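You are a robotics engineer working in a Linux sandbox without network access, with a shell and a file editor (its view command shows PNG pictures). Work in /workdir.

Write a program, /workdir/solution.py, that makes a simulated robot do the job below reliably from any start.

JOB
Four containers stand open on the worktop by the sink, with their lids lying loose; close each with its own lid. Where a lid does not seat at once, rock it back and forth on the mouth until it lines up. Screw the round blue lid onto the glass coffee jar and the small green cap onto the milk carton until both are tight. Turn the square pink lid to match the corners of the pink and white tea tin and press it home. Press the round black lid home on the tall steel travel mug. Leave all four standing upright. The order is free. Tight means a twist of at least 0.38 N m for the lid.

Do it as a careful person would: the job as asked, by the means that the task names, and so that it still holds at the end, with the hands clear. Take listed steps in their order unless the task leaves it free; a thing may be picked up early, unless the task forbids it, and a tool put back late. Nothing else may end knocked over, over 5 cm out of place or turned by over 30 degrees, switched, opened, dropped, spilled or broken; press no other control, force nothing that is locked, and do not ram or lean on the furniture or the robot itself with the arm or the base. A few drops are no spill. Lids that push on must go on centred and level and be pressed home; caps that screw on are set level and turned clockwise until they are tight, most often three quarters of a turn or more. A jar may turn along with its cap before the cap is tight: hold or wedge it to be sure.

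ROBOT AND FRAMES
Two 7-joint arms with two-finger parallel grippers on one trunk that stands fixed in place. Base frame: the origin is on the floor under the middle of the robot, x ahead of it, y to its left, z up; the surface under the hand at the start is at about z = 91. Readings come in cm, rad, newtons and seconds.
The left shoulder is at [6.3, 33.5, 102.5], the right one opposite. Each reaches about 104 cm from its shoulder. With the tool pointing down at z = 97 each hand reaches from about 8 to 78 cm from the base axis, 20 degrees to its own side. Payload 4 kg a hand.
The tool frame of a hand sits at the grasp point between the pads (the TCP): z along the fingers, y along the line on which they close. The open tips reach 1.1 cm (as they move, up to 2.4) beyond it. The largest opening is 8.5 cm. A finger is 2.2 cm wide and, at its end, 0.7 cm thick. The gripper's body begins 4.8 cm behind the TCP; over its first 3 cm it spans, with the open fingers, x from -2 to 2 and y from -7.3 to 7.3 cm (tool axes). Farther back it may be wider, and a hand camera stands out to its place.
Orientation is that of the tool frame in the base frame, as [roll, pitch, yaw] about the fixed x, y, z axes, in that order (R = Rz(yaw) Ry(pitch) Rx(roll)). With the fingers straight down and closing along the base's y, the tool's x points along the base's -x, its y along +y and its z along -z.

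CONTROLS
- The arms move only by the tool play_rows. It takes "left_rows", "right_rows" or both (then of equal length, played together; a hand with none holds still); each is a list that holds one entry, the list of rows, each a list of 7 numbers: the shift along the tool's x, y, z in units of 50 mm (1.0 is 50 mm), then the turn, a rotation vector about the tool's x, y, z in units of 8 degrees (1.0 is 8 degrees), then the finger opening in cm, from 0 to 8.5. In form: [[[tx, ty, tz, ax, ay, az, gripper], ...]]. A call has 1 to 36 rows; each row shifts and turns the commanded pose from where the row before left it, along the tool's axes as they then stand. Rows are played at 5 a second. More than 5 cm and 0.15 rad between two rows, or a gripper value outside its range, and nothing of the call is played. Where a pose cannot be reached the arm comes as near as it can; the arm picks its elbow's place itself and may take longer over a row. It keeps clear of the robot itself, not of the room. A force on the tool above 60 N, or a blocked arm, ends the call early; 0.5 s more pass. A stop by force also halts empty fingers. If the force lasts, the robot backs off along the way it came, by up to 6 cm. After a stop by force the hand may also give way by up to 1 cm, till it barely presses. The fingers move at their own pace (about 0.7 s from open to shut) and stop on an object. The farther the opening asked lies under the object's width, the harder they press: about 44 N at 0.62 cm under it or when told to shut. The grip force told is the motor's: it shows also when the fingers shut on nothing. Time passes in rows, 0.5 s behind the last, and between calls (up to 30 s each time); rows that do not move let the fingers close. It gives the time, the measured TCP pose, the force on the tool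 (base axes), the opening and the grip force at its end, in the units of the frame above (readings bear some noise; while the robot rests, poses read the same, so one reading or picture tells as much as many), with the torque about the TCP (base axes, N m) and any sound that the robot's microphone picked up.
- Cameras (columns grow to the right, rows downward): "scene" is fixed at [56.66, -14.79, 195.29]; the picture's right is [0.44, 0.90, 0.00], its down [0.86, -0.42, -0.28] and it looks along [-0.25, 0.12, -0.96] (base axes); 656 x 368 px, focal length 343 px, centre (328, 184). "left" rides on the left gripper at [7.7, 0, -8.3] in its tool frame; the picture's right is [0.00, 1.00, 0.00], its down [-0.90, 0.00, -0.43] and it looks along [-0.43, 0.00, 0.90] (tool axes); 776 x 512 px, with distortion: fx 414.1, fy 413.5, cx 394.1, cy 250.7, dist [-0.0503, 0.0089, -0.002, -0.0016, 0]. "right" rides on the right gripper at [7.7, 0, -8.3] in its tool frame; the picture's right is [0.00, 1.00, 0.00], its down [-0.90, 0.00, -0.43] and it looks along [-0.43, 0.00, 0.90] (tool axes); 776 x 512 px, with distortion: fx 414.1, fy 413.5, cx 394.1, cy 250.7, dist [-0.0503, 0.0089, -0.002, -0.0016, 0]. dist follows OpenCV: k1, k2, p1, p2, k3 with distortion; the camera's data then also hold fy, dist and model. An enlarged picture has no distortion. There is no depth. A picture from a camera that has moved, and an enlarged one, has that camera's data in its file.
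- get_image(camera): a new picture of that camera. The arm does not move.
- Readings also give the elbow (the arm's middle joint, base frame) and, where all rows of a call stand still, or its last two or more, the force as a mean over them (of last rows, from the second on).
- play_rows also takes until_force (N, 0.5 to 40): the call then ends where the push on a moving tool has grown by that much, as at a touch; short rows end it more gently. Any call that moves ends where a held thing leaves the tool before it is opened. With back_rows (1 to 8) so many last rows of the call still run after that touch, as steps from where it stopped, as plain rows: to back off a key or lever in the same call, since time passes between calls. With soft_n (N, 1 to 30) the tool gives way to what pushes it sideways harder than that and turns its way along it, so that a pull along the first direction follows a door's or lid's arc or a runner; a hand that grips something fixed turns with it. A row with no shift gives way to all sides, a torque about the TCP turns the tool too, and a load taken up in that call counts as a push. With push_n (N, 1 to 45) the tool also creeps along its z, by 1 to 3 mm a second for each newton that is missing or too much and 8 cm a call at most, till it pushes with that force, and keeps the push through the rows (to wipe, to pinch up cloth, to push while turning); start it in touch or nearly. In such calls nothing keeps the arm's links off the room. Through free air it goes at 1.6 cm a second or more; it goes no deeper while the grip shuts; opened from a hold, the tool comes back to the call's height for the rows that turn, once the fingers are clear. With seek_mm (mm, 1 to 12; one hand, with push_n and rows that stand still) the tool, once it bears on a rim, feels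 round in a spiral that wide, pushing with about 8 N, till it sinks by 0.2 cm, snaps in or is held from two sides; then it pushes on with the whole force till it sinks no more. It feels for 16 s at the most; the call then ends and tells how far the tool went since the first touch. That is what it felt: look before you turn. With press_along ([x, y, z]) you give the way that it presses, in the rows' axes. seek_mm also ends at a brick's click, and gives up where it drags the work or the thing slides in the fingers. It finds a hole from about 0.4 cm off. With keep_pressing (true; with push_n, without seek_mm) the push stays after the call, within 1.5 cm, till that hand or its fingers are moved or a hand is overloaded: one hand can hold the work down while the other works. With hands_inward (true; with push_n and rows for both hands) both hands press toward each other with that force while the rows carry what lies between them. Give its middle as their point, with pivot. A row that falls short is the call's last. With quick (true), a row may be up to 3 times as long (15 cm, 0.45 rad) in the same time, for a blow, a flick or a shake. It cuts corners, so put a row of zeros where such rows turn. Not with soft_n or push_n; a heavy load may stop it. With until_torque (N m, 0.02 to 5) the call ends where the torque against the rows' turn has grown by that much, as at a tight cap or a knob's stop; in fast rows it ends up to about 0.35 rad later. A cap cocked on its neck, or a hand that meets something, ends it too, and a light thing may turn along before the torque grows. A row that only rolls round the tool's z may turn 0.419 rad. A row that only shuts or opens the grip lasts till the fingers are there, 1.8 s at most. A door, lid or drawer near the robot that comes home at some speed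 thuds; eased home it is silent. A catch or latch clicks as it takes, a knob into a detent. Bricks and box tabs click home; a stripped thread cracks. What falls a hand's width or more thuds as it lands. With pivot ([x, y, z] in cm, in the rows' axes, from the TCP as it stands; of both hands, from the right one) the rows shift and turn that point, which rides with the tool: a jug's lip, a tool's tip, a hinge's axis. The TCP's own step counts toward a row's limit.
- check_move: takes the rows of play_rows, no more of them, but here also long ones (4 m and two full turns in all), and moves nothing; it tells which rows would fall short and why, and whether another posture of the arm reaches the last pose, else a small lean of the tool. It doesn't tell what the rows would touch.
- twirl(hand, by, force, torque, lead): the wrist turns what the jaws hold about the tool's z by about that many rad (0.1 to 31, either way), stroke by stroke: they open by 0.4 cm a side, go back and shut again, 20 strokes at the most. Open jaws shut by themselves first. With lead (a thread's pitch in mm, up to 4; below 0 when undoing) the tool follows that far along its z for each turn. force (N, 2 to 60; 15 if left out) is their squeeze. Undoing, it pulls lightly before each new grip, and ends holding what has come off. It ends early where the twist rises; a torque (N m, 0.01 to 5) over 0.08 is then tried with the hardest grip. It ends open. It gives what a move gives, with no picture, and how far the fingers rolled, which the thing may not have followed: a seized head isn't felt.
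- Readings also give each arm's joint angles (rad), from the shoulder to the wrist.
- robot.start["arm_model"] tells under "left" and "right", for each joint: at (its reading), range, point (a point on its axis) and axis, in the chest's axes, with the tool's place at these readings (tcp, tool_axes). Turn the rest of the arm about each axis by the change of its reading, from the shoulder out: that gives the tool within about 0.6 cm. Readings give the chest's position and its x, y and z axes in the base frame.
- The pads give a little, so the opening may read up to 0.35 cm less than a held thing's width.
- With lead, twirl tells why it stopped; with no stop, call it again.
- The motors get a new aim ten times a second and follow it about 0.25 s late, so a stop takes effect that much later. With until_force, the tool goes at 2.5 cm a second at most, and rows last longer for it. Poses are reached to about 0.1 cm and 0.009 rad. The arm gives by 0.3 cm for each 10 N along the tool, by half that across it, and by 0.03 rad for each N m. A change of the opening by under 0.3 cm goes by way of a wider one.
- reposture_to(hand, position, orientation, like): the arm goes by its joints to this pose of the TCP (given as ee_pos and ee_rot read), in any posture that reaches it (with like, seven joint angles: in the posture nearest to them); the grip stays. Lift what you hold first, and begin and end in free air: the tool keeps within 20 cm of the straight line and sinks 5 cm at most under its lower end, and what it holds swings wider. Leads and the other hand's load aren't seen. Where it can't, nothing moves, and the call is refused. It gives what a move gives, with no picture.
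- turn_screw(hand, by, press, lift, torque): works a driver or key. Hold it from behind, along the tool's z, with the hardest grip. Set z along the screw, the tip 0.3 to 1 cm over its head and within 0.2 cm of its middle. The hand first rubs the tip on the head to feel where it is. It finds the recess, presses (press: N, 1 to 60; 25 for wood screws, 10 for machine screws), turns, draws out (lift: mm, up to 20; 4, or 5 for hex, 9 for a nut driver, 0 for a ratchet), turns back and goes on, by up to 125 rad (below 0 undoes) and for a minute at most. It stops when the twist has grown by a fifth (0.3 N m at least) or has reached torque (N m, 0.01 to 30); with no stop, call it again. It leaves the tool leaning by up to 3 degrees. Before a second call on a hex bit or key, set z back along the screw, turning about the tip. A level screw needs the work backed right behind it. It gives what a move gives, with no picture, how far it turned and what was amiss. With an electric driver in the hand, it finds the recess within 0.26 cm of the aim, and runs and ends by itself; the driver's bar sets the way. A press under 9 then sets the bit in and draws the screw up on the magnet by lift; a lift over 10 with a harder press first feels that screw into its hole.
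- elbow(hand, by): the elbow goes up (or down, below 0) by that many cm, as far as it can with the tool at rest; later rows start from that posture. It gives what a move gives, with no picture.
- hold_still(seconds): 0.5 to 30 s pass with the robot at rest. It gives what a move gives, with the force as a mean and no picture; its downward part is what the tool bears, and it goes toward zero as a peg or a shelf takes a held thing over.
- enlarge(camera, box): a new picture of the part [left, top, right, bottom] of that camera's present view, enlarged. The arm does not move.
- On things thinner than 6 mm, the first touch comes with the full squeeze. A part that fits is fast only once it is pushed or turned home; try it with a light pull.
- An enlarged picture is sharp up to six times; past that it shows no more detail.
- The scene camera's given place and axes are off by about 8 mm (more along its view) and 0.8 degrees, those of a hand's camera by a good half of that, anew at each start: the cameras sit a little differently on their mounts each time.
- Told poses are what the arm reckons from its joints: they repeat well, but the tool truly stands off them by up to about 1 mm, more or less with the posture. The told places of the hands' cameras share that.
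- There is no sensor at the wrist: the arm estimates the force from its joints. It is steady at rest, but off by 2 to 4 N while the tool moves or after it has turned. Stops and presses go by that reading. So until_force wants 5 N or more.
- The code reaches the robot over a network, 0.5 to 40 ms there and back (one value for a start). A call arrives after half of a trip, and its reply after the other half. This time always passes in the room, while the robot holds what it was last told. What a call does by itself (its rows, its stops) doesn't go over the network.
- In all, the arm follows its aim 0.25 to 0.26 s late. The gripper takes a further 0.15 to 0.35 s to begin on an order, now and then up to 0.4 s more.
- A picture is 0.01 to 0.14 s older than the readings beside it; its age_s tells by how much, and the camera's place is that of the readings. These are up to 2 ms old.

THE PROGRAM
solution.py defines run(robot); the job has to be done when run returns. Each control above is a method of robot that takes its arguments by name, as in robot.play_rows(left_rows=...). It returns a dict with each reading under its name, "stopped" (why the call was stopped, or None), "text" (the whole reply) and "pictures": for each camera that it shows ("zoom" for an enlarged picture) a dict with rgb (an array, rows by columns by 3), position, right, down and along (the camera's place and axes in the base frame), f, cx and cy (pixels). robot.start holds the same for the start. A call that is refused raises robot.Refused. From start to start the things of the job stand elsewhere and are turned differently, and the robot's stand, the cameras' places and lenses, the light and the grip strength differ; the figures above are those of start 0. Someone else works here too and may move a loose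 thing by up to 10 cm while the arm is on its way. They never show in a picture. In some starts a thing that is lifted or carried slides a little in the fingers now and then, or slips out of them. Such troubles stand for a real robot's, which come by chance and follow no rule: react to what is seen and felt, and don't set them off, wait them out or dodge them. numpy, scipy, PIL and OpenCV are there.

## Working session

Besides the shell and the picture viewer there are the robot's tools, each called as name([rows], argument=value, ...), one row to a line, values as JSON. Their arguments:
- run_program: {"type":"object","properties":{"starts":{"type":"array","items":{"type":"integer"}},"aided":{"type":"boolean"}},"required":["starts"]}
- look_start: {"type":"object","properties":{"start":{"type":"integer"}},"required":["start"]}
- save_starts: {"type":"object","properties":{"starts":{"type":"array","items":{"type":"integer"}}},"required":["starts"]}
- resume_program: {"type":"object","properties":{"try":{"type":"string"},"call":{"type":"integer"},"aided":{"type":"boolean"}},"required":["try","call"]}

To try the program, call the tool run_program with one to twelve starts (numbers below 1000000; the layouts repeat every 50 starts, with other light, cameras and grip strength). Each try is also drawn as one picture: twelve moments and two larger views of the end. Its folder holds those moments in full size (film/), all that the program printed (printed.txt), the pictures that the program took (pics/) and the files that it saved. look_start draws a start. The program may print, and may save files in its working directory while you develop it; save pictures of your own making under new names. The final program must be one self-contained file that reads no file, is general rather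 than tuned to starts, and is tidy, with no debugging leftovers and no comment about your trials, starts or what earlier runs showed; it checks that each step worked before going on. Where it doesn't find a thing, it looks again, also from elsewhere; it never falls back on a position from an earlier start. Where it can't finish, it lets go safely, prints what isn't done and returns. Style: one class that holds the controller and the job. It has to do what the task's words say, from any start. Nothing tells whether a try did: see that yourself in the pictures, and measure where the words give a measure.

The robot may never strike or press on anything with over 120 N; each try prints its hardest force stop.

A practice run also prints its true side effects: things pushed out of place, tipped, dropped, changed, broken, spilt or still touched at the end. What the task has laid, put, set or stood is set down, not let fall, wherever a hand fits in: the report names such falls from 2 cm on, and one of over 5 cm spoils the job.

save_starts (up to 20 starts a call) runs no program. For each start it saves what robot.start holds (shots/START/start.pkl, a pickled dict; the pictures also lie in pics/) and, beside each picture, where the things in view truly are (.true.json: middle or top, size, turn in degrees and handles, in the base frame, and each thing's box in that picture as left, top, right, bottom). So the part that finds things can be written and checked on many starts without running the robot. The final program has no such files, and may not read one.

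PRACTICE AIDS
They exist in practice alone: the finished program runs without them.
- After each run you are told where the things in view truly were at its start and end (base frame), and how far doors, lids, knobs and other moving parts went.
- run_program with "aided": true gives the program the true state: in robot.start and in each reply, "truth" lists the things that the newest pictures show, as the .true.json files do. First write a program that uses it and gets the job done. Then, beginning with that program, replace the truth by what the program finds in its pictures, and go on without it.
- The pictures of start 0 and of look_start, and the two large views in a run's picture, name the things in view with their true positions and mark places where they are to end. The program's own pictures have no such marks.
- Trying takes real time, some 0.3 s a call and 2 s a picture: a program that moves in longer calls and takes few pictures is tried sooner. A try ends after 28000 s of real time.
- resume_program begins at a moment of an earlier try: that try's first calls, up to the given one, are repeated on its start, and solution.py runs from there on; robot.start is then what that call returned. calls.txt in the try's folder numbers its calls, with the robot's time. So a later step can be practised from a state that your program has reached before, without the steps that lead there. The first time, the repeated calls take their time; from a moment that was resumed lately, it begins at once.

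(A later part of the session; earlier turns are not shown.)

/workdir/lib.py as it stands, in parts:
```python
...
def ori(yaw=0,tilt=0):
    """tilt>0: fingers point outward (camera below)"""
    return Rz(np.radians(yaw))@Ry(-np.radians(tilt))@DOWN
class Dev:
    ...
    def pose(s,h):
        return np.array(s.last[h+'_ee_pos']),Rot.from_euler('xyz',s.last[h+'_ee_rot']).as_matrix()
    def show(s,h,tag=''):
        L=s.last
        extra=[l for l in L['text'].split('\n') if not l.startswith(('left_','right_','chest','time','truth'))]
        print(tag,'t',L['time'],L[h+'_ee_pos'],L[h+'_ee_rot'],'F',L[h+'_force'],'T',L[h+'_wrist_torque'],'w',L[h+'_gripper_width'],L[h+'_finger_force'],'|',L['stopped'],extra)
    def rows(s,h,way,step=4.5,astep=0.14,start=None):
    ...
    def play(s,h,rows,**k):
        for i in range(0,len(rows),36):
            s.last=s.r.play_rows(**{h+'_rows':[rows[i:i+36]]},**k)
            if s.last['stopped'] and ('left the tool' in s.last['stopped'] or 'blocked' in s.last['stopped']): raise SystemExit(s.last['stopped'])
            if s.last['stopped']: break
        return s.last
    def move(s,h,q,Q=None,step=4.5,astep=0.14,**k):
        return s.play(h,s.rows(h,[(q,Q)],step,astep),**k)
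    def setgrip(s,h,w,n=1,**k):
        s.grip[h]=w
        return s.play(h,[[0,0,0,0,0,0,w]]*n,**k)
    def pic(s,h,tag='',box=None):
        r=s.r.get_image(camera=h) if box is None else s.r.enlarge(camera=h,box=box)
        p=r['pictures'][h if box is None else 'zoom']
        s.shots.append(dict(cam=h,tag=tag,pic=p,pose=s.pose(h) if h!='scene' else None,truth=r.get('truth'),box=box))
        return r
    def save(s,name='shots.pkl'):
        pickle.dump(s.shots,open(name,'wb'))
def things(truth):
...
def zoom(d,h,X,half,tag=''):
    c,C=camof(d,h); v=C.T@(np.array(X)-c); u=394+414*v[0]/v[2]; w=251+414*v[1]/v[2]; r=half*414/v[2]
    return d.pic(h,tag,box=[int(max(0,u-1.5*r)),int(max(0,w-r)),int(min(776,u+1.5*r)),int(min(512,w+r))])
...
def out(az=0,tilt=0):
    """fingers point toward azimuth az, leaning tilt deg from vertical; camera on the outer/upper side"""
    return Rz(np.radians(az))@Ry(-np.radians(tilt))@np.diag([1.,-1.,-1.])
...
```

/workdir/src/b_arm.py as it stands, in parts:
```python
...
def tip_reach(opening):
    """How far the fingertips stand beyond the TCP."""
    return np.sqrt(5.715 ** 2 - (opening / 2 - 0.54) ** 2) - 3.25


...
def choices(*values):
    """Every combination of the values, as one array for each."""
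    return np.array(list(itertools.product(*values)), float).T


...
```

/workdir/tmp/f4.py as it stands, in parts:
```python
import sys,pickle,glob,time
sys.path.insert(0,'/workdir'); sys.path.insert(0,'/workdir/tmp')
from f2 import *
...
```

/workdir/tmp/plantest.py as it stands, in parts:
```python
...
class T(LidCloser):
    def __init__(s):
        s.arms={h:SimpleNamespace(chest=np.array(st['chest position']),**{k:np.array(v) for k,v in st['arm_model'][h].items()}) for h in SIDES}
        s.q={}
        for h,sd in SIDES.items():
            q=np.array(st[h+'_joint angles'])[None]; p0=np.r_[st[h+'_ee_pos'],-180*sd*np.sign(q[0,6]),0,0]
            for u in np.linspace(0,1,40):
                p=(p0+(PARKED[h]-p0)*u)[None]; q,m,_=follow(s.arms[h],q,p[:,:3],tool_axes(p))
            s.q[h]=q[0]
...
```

```bash
cd /workdir && cat > solution.py <<'E'
import sys,os,time
sys.path.insert(0,'/workdir')
from lib import *
def run(robot):
    sys.stdout=open('log.txt','w',buffering=1)
    d=Dev(robot); T=things(robot.start['truth']); t0=time.time()
    for h in('left','right'):
        d.shots.append(dict(cam=h,tag='start',pic=robot.start['pictures'][h],pose=d.pose(h),truth=robot.start['truth'],box=None))
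    for h,s in(('left',1),('right',-1)):
        k=s*np.sign(d.last[h+'_joint angles'][6])
        d.play(h,d.rows(h,[([32,s*36,122],ori(k*80)),([28,s*50,124],out(0,10))])); d.show(h)
    for h,s in(('left',1),('right',-1)):
        for az in(0,-s*20,-s*40,s*20):
            for x in(48,44,40,36,32):
                p=np.array([x,s*4,100.]); r=robot.check_move(**{h+'_rows':[d.rows(h,[(p+[0,0,22],out(az,80)),(p,None)],step=100,astep=10)]})
                print(h,az,x,'wrist',(p-31*out(az,80)[:,2]).round(),r['text'][:200].replace('\n',' '))
    print('real',time.time()-t0)
    def side(h,name,az,lean,z,dist,half):
        c=np.array(T[name]['centre']); R=out(az,lean); cam=np.r_[c[:2]-dist*np.array([np.cos(np.radians(az)),np.sin(np.radians(az))]),z]; p=cam-R@[7.7,0,-8.3]
        d.move(h,[*p[:2],122],R); d.move(h,p,R); d.show(h)
        for i in range(3): d.last=robot.hold_still(seconds=0.5); d.show(h)
        d.pic(h,name); zoom(d,h,c,half,name+'z')
        if half>6: zoom(d,h,c+[0,0,T[name]['size'][2]/2-1.5],3.3,name+'top')
        d.move(h,[*p[:2],122],R)
    side('right','jar',90,88,110,22,9); side('right','tin',80,88,108,22,7); side('right','pink',90,75,110,20,3.5); side('right','blue',90,80,109,24,3)
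    d.move('right',[28,-50,124],out(0,10))
    side('left','mug',-70,88,110,22,9); side('left','carton',-90,88,114,22,11); side('left','black',-90,80,109,24,3.5); side('left','green',-90,80,109,24,2)
    d.move('left',[30,14,104],out(-90,10))
    for w in(8.5,6,3,1,0.0):
        d.setgrip('left',w,4); d.show('left'); d.pic('left','w%.2f'%d.last['left_gripper_width'])
    print('real',time.time()-t0)
    d.save()
E
```

```text
(no output)
```

run_program(starts=[112], aided=true)

```text
start 112: the program ran to its end; ended at 90 s after 122 calls; force stops 0; side effects: none; picture: runs/013_start112/film.png
truly, at the start (base frame, cm): coffee jar middle [41.4, -16.1, 99.1], turned 87.0 degrees; tea tin middle [55.0, -15.4, 96.6], turned -131.0 degrees; long life milk carton middle [42.5, 8.2, 101.1], turned 145.0 degrees; travel mug middle [60.7, 12.3, 98.6], turned -98.0 degrees; lid middle [30.0, -23.0, 91.9], turned 90.0 degrees; lid middle [28.0, -9.0, 92.3], turned 90.0 degrees; lid middle [28.0, 5.0, 91.5], turned 90.0 degrees; lid middle [28.0, 21.0, 92.5], turned 90.0 degrees; washing-up liquid pump middle [66.7, -25.7, 109.4], slid to -0.0 (shut 0.0, open 1.3); lid middle [72.0, -5.7, 112.0], turned 90.0 degrees; washing-up liquid middle [67.8, -25.7, 98.6], turned 90.0 degrees
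truly, at the end (base frame, cm): coffee jar middle [41.4, -16.1, 99.1], turned 87.0 degrees; tea tin middle [55.0, -15.4, 96.6], turned -131.0 degrees; long life milk carton middle [42.5, 8.2, 101.1], turned 145.0 degrees; travel mug middle [60.7, 12.3, 98.6], turned -98.0 degrees; lid middle [28.0, 21.0, 92.5], turned 90.0 degrees; lid middle [28.0, 5.0, 91.5], turned 90.0 degrees; lid middle [28.0, -9.0, 92.3], turned 90.0 degrees; lid middle [30.0, -23.0, 91.9], turned 90.0 degrees; tap spout middle [65.0, -61.1, 118.2], turned to 0.0 degrees (shut 0.0, open 60.0)
truly, parts that move: washing-up liquid pump slides from 0 (shut) to 13 (open) mm: -0 at the start, -0 to -0 on the way, -0 at the end; tap spout turns from 0 (shut) to 60 (open) degrees: 0 at the start, 0 to 0 on the way, 0 at the end; tap lever turns from 0 (shut) to 40 (open) degrees: -0 at the start, -0 to -0 on the way, -0 at the end
```

```bash
cd /workdir && cut -c1-190 runs/013*/log.txt | sed -n '3,55p;$p'
```

```text
left 0 48 wrist [ 17.   4. 105.] every row is in reach
left 0 44 wrist [ 13.   4. 105.] every row is in reach
left 0 40 wrist [  9.   4. 105.] every row is in reach
left 0 36 wrist [  5.   4. 105.] every row is in reach
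left 0 32 wrist [  1.   4. 105.] left hand would fall short: row 2 (row 2: the arm would meet the robot's body; short by 3.3 cm and 0.0 rad; another posture of the arm reaches the last pose)
left -20 48 wrist [ 19.  14. 105.] left hand would fall short: row 2 (row 2: joint 4, 6 at its end (1 is at the shoulder); short by 1.2 cm and 0.0 rad; no clear posture reaches the last pose
left -20 44 wrist [ 15.  14. 105.] left hand would fall short: row 2 (row 2: the arm would meet the robot's body; short by 8.0 cm and 0.0 rad; no clear posture reaches the last pose from her
left -20 40 wrist [ 11.  14. 105.] left hand would fall short: row 2 (row 2: joint 4 at its end (1 is at the shoulder); short by 10.0 cm and 0.0 rad; no clear posture reaches the last pose f
left -20 36 wrist [  7.  14. 105.] left hand would fall short: row 2 (row 2: joint 4 at its end (1 is at the shoulder); short by 11.1 cm and 0.0 rad; no clear posture reaches the last pose f
left -20 32 wrist [  3.  14. 105.] left hand would fall short: row 2 (row 2: joint 4 at its end (1 is at the shoulder); short by 10.9 cm and 0.0 rad; no clear posture reaches the last pose f
left -40 48 wrist [ 25.  24. 105.] left hand would fall short: row 2 (row 2: joint 4 at its end (1 is at the shoulder); short by 7.5 cm and 0.0 rad; no clear posture reaches the last pose fr
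left -40 44 wrist [ 21.  24. 105.] left hand would fall short: row 2 (row 2: joint 4 at its end (1 is at the shoulder); short by 12.8 cm and 0.0 rad; no clear posture reaches the last pose f
left -40 40 wrist [ 17.  24. 105.] left hand would fall short: row 2 (row 2: joint 4 at its end (1 is at the shoulder); short by 17.2 cm and 0.0 rad; no clear posture reaches the last pose f
left -40 36 wrist [ 13.  24. 105.] left hand would fall short: row 2 (row 2: joint 4 at its end (1 is at the shoulder); short by 18.4 cm and 0.0 rad; no clear posture reaches the last pose f
left -40 32 wrist [  9.  24. 105.] left hand would fall short: row 2 (row 2: joint 4 at its end (1 is at the shoulder); short by 19.0 cm and 0.0 rad; no clear posture reaches the last pose f
left 20 48 wrist [ 19.  -6. 105.] every row is in reach
left 20 44 wrist [ 15.  -6. 105.] every row is in reach
left 20 40 wrist [ 11.  -6. 105.] every row is in reach
left 20 36 wrist [  7.  -6. 105.] every row is in reach
left 20 32 wrist [  3.  -6. 105.] every row is in reach
right 0 48 wrist [ 17.  -4. 105.] every row is in reach
right 0 44 wrist [ 13.  -4. 105.] every row is in reach
right 0 40 wrist [  9.  -4. 105.] every row is in reach
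right 0 36 wrist [  5.  -4. 105.] every row is in reach
right 0 32 wrist [  1.  -4. 105.] every row is in reach
right 20 48 wrist [ 19. -14. 105.] right hand would fall short: row 2 (row 2: joint 4, 6 at its end (1 is at the shoulder); short by 2.2 cm and 0.0 rad; no clear posture reaches the last pos
right 20 44 wrist [ 15. -14. 105.] right hand would fall short: row 2 (row 2: joint 4 at its end (1 is at the shoulder); short by 7.8 cm and 0.0 rad; no clear posture reaches the last pose f
right 20 40 wrist [ 11. -14. 105.] right hand would fall short: row 2 (row 2: joint 4 at its end (1 is at the shoulder); short by 10.0 cm and 0.0 rad; no clear posture reaches the last pose 
right 20 36 wrist [  7. -14. 105.] right hand would fall short: row 2 (row 2: joint 4 at its end (1 is at the shoulder); short by 11.1 cm and 0.0 rad; no clear posture reaches the last pose 
right 20 32 wrist [  3. -14. 105.] right hand would fall short: row 2 (row 2: joint 4 at its end (1 is at the shoulder); short by 11.1 cm and 0.0 rad; no clear posture reaches the last pose 
right 40 48 wrist [ 25. -24. 105.] right hand would fall short: row 2 (row 2: joint 4 at its end (1 is at the shoulder); short by 7.8 cm and 0.0 rad; no clear posture reaches the last pose f
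right 40 44 wrist [ 21. -24. 105.] right hand would fall short: row 2 (row 2: joint 4 at its end (1 is at the shoulder); short by 13.0 cm and 0.0 rad; no clear posture reaches the last pose 
right 40 40 wrist [ 17. -24. 105.] right hand would fall short: row 2 (row 2: joint 4 at its end (1 is at the shoulder); short by 17.3 cm and 0.0 rad; no clear posture reaches the last pose 
right 40 36 wrist [ 13. -24. 105.] right hand would fall short: row 2 (row 2: joint 4 at its end (1 is at the shoulder); short by 18.5 cm and 0.0 rad; no clear posture reaches the last pose 
right 40 32 wrist [  9. -24. 105.] right hand would fall short: row 2 (row 2: joint 4 at its end (1 is at the shoulder); short by 19.1 cm and 0.0 rad; no clear posture reaches the last pose 
right -20 48 wrist [ 19.   6. 105.] every row is in reach
right -20 44 wrist [ 15.   6. 105.] every row is in reach
right -20 40 wrist [ 11.   6. 105.] every row is in reach
right -20 36 wrist [  7.   6. 105.] every row is in reach
right -20 32 wrist [  3.   6. 105.] every row is in reach
real 35.19519329071045
 t 15.6 [41.38, -30.22, 101.97] [-3.063, -1.536, 1.494] F [1.3, -1.0, 1.6] T [-0.05, -0.24, 0.38] w 8.5 0.1 | None ["right joints allow a turn about the tool's z of: [5.934, -2.269]"]
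 t 16.6 [41.38, -30.23, 102.0] [-3.068, -1.529, 1.498] F [0.9, -0.7, 0.9] T [-0.03, -0.12, 0.28] w 8.5 0.0 | None []
 t 17.6 [41.39, -30.24, 102.0] [-3.07, -1.529, 1.499] F [0.4, -0.4, 0.7] T [-0.03, -0.15, 0.22] w 8.5 0.1 | None []
 t 18.6 [41.39, -30.24, 102.0] [-3.068, -1.529, 1.499] F [0.4, -0.5, 0.3] T [0.03, -0.17, 0.24] w 8.5 0.1 | None []
 t 22.9 [52.6, -29.07, 100.02] [-3.135, -1.543, 1.379] F [2.4, -1.4, -0.1] T [0.19, -0.05, 0.64] w 8.5 0.1 | None ["right joints allow a turn about the tool's z of: [5.76, -2.269]"]
 t 23.9 [52.61, -29.11, 100.07] [-3.117, -1.538, 1.36] F [1.8, -0.8, -1.1] T [0.29, -0.1, 0.46] w 8.5 0.1 | None []
 t 24.9 [52.6, -29.12, 100.07] [-3.116, -1.538, 1.358] F [1.8, -0.7, -0.9] T [0.26, -0.06, 0.48] w 8.5 0.0 | None []
 t 25.9 [52.6, -29.12, 100.06] [-3.116, -1.538, 1.358] F [2.0, -0.9, -0.7] T [0.24, -0.06, 0.49] w 8.5 0.0 | None []
 t 32.3 [29.96, -37.05, 100.56] [-3.133, -1.305, 1.566] F [0.5, -0.9, 0.4] T [0.12, -0.05, 0.14] w 8.5 0.1 | None ["right joints allow a turn about the tool's z of: [6.283, -2.793]"]
 t 33.3 [29.97, -37.04, 100.55] [-3.133, -1.305, 1.567] F [0.8, -1.0, 0.3] T [0.09, -0.01, 0.18] w 8.5 0.0 | None []
 t 34.3 [29.97, -37.04, 100.55] [-3.133, -1.307, 1.567] F [0.8, -1.1, 0.4] T [0.09, -0.03, 0.18] w 8.5 0.1 | None []
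 t 35.3 [29.97, -37.04, 100.56] [-3.133, -1.305, 1.567] F [0.8, -1.2, 0.3] T [0.13, -0.07, 0.19] w 8.5 0.0 | None []
real 157.3825135231018
```

```bash
cd /workdir && cat > src/c_see.py <<'E'


# ---------------------------------------------------------------- pictures

def view_of(picture, position, axes):
    """A picture without distortion, white balanced so that the worktop is about 1, with its camera frame."""
    lens = np.array([[picture['f'], 0, picture['cx']], [0, picture.get('fy', picture['f']), picture['cy']], [0, 0, 1]])
    rgb = cv2.undistort(np.asarray(picture['rgb'], np.float32), lens, np.asarray(picture.get('dist', np.zeros(5))))
    pixels = rgb[::4, ::4].reshape(-1, 3)
    grey = pixels[(np.ptp(pixels, axis=1) <= 0.25 * pixels.max(1)) & (pixels[:, 1] >= np.percentile(pixels[:, 1], 40))]
    rgb /= np.maximum(np.median(grey if len(grey) else pixels, axis=0), 20)
    return SimpleNamespace(rgb=rgb, lens=lens, position=position, axes=axes, clear=np.ones(rgb.shape[:2], np.float32))


def project(view, points):
    local = (points - view.position) @ view.axes @ view.lens.T
    return local[..., :2] / np.maximum(local[..., 2:], 1e-3)


def tint(rgb, name):
    """How far a colour stands out from the worktop's in the named way; linear, so that edges stay in place."""
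    weights = {'blue': (-1, 0, 1), 'green': (-1, 2, -1), 'pink': (1.2, -1.5, 0.3), 'dark': (-0.3, -0.4, -0.3)}
    return rgb @ np.array(weights[name], np.float32)


def sample(image, pixels):
    return map_coordinates(image, [pixels[..., 1], pixels[..., 0]], order=1, mode='nearest')


def fit_edges(view, field, edges, position, axes, give, reaches, either=False):
    """Move a rigid model until its edges lie on those of the picture.

    `edges(position, axes)` gives points and tangents in the model's frame; `field` is higher on the
    left of a tangent, or on `either` side. `give` is how far each of the six freedoms is likely to be off.
    Gives the new position and axes, and the share of the edges that was found.
    """
    def frame(change):
        return position + change[:3], Rotation.from_rotvec(change[3:], degrees=True).as_matrix() @ axes

    def pixels(change, points):
        origin, turn = frame(change)
        return project(view, origin + points @ turn.T)

    change = np.zeros(6)
    for reach in reaches:
        points, tangents = edges(*frame(change))
        start = pixels(change, points)
        along = pixels(change, points + 0.01 * tangents) - start
        along /= np.linalg.norm(along, axis=1, keepdims=True) + 1e-9
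        left = along[:, ::-1] * [1, -1]
        steps = np.arange(-reach - 3, reach + 3.01, 0.125)
        lines = start[:, None] + left[:, None] * steps[:, None]
        profiles = np.mean([sample(field, lines + aside * along[:, None]) for aside in (-1.5, 0, 1.5)], 0)
        slopes = 8 * gaussian_filter1d(profiles, 8, order=1, axis=1)
        slopes = abs(slopes) if either else slopes
        peaks = (slopes >= np.roll(slopes, 1, 1)) & (slopes >= np.roll(slopes, -1, 1)) & (abs(steps) <= reach)
        merit = peaks * slopes * np.exp(-0.7 * (steps / reach) ** 2)
        found = start + left * steps[merit.argmax(1), None]
        weight = np.clip(merit.max(1) / 0.03 - 0.2, 0, 1) * (sample(view.clear, found) > 0.99)

        def misses(change):
            return ((pixels(change, points) - found) * left).sum(1)

        def residuals(change):
            miss = misses(change)
            return np.r_[weight * miss / np.sqrt(1 + (miss / (0.3 * reach)) ** 2), change / give]

        change = least_squares(residuals, change, x_scale=give, max_nfev=25).x
    return *frame(change), np.mean((weight > 0.2) & (abs(misses(change)) < 1.3))


def pad_edges(opening):
    """Points and tangents on the edges of both finger pads, dark on the left as the hand's camera sees them."""
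    inner, tip = opening / 2, tip_reach(opening)
    lines = [((-1.1, inner, tip - 0.5), (-1.1, inner, tip - 3.5), 14), ((0.7, inner, tip), (-0.7, inner, tip), 8),
             ((0.9, inner + 0.6, tip - 0.07), (0.9, inner + 0.15, tip - 0.07), 4),
             ((1.1, inner + 0.156, tip - 3.5), (1.1, inner + 0.156, tip - 0.5), 8),
             ((1.1, inner + 0.673, tip - 1.4), (1.1, inner + 0.673, tip - 3.5), 8),
             ((1.1, inner + 0.6, tip - 3.75), (1.1, inner + 0.25, tip - 3.75), 3)]
    points = np.vstack([np.linspace(*line) for line in lines])
    tangents = np.vstack([np.tile(np.subtract(end, start), (count, 1)) for start, end, count in lines])
    return np.vstack([points, points * [1, -1, 1]]), np.vstack([tangents, tangents * [-1, 1, -1]])


def fit_mount(pictures, opening):
    """The true place and axes of a hand's camera in the tool frame, from how it sees the open fingers."""
    told, axes = np.array([7.7, 0, -8.3]), np.array([[0, -0.9028, -0.43], [1, 0, 0], [0, -0.43, 0.9028]])
    views = [view_of(picture, np.zeros(3), axes) for picture in pictures]
    field = np.mean([tint(view.rgb, 'dark') for view in views], 0)
    points, tangents = pad_edges(opening)
    points = points - told
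    shifts = choices(*[np.arange(-1.7, 1.71, 0.1)] * 3).T
    along = project(views[0], points + 0.01 * tangents) - project(views[0], points)
    left = 2.5 * along[:, ::-1] * [1, -1] / np.linalg.norm(along, axis=1, keepdims=True)
    pixels = project(views[0], points + shifts[:, None])
    soft = cv2.GaussianBlur(-np.log(0.1 - field), (0, 0), 2)
    shift = shifts[(sample(soft, pixels + left) - sample(soft, pixels - left)).sum(1).argmax()]
    shift, turn, share = fit_edges(views[0], field, lambda *_: (points, tangents), shift, np.eye(3),
                                   np.full(6, 5.0), (5, 3, 2, 2))
    return told - turn.T @ shift, turn.T @ axes, share
E
cat > tmp/seelib.py <<'E'
import sys,pickle,time,glob
sys.path.insert(0,'/workdir')
from lib import things
exec(''.join(open(f'/workdir/src/{n}.py').read() for n in('a_head','b_arm','c_see')))
np.set_printoptions(precision=3,suppress=True,linewidth=200)
def mk(s,mount):
    p,R=s['pose']; pic=s['pic']; v=view_of(pic,p+R@mount[0],R@mount[1]); v.tag=s['tag']; v.cam=s['cam']; return v
def plane(v,o,eu,ev,ur,vr,s=20,grid=1,gam=.6):
    u=np.arange(ur[0],ur[1],1/s); w=np.arange(vr[1],vr[0],-1/s)
    m=project(v,np.array(o)+u[None,:,None]*np.array(eu)+w[:,None,None]*np.array(ev)).astype(np.float32)
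    im=cv2.remap(v.rgb[...,::-1].copy(),m[...,0],m[...,1],cv2.INTER_CUBIC); im=(255*np.clip(im/1.3,0,1)**gam).astype(np.uint8)
    if grid:
      for a in np.arange(np.ceil(ur[0]/grid)*grid,ur[1],grid):
        for b in np.arange(np.ceil(vr[0]/grid)*grid,vr[1],grid):
            cv2.circle(im,(int(round((a-ur[0])*s)),int(round((vr[1]-b)*s))),2 if (a%(5*grid)==0 and b%(5*grid)==0) else 1,(0,0,255) if (a==0 or b==0) else (0,255,255) if (a%(5*grid)==0 or b%(5*grid)==0) else (0,255,0),-1)
    return im
def tile(ims,cols,name='/workdir/tmp/a.png'):
    H=max(i.shape[0] for i in ims);W=max(i.shape[1] for i in ims); rows=-(-len(ims)//cols); o=np.zeros((rows*H,cols*W,3),np.uint8)
    for k,i in enumerate(ims): o[k//cols*H:k//cols*H+i.shape[0],k%cols*W:k%cols*W+i.shape[1]]=i
    cv2.imwrite(name,o)
E
cat > tmp/prof.py <<'E'
exec(open('/workdir/tmp/seelib.py').read())
S=pickle.load(open('runs/013_start112/shots.pkl','rb')); T=things(S[0]['truth'])
M={h:fit_mount([s['pic'] for s in S if s['cam']==h and s['box'] is None and not s['tag'].startswith('w')],8.52) for h in SIDES}
def show(m): return m[0],Rotation.from_matrix(m[1]@M['left'][1].T).as_rotvec(degrees=True),m[2]
print(show(M['left']),show(M['right']))
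for s in S:
    if s['tag'].startswith('w'): print(s['tag'],show(fit_mount([s['pic']],float(s['tag'][1:]))))
    elif s['cam']=='left' and s['box'] is None: print(s['tag'],show(fit_mount([s['pic']],8.52)))
def sidev(tag,name,ur,vr,sc):
    s=[s for s in S if s['tag']==tag][0]; v=mk(s,M[s['cam']]); c=np.r_[T[name]['centre'][:2],91]; d=c-v.position; d[2]=0; d/=np.linalg.norm(d)
    return plane(v,c,[d[1],-d[0],0],[0,0,1],ur,vr,sc)
tile([sidev(n+'z',n,(-5.5,5.5),(-2,21.5),42) for n in('jar','tin','mug','carton')],4)
tile([sidev(n+'top',n,(-5.2,5.2),(BULK[n][3]-4,BULK[n][3]+2),90) for n in('jar','tin','mug','carton')]+[sidev(n+'z',n,(-5.2,5.2),(-1.2,4),90) for n in('pink','blue','black','green')],2,'tmp/b.png')
E
python tmp/prof.py
```

```text
(array([ 7.663,  0.064, -8.611]), array([ 0., -0., -0.]), np.float64(1.0)) (array([ 7.35 , -0.154, -8.903]), array([-0.562, -0.515, -0.338]), np.float64(0.9888888888888889))
start (array([ 7.665,  0.117, -8.608]), array([0.093, 0.02 , 0.238]), np.float64(0.9777777777777777))
mug (array([ 7.674,  0.054, -8.603]), array([-0.022, -0.085, -0.037]), np.float64(1.0))
carton (array([ 7.675,  0.045, -8.599]), array([-0.036, -0.108, -0.075]), np.float64(1.0))
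black (array([ 7.672,  0.029, -8.608]), array([-0.086, -0.056, -0.137]), np.float64(0.9777777777777777))
green (array([ 7.657,  0.083, -8.615]), array([0.059, 0.047, 0.07 ]), np.float64(0.9666666666666667))
w8.50 (array([ 7.653,  0.044, -8.58 ]), array([-0.017, -0.042, -0.12 ]), np.float64(1.0))
w6.04 (array([ 7.731,  0.036, -8.591]), array([-0.087, -0.344, -0.106]), np.float64(0.9444444444444444))
w3.04 (array([ 7.781,  0.013, -8.577]), array([-0.146, -0.566, -0.227]), np.float64(0.7777777777777778))
w1.05 (array([ 7.932,  0.014, -8.612]), array([-0.153, -1.052, -0.22 ]), np.float64(0.6444444444444445))
w0.00 (array([ 8.754,  0.364, -9.963]), array([0.938, 0.58 , 1.001]), np.float64(0.4666666666666667))
```

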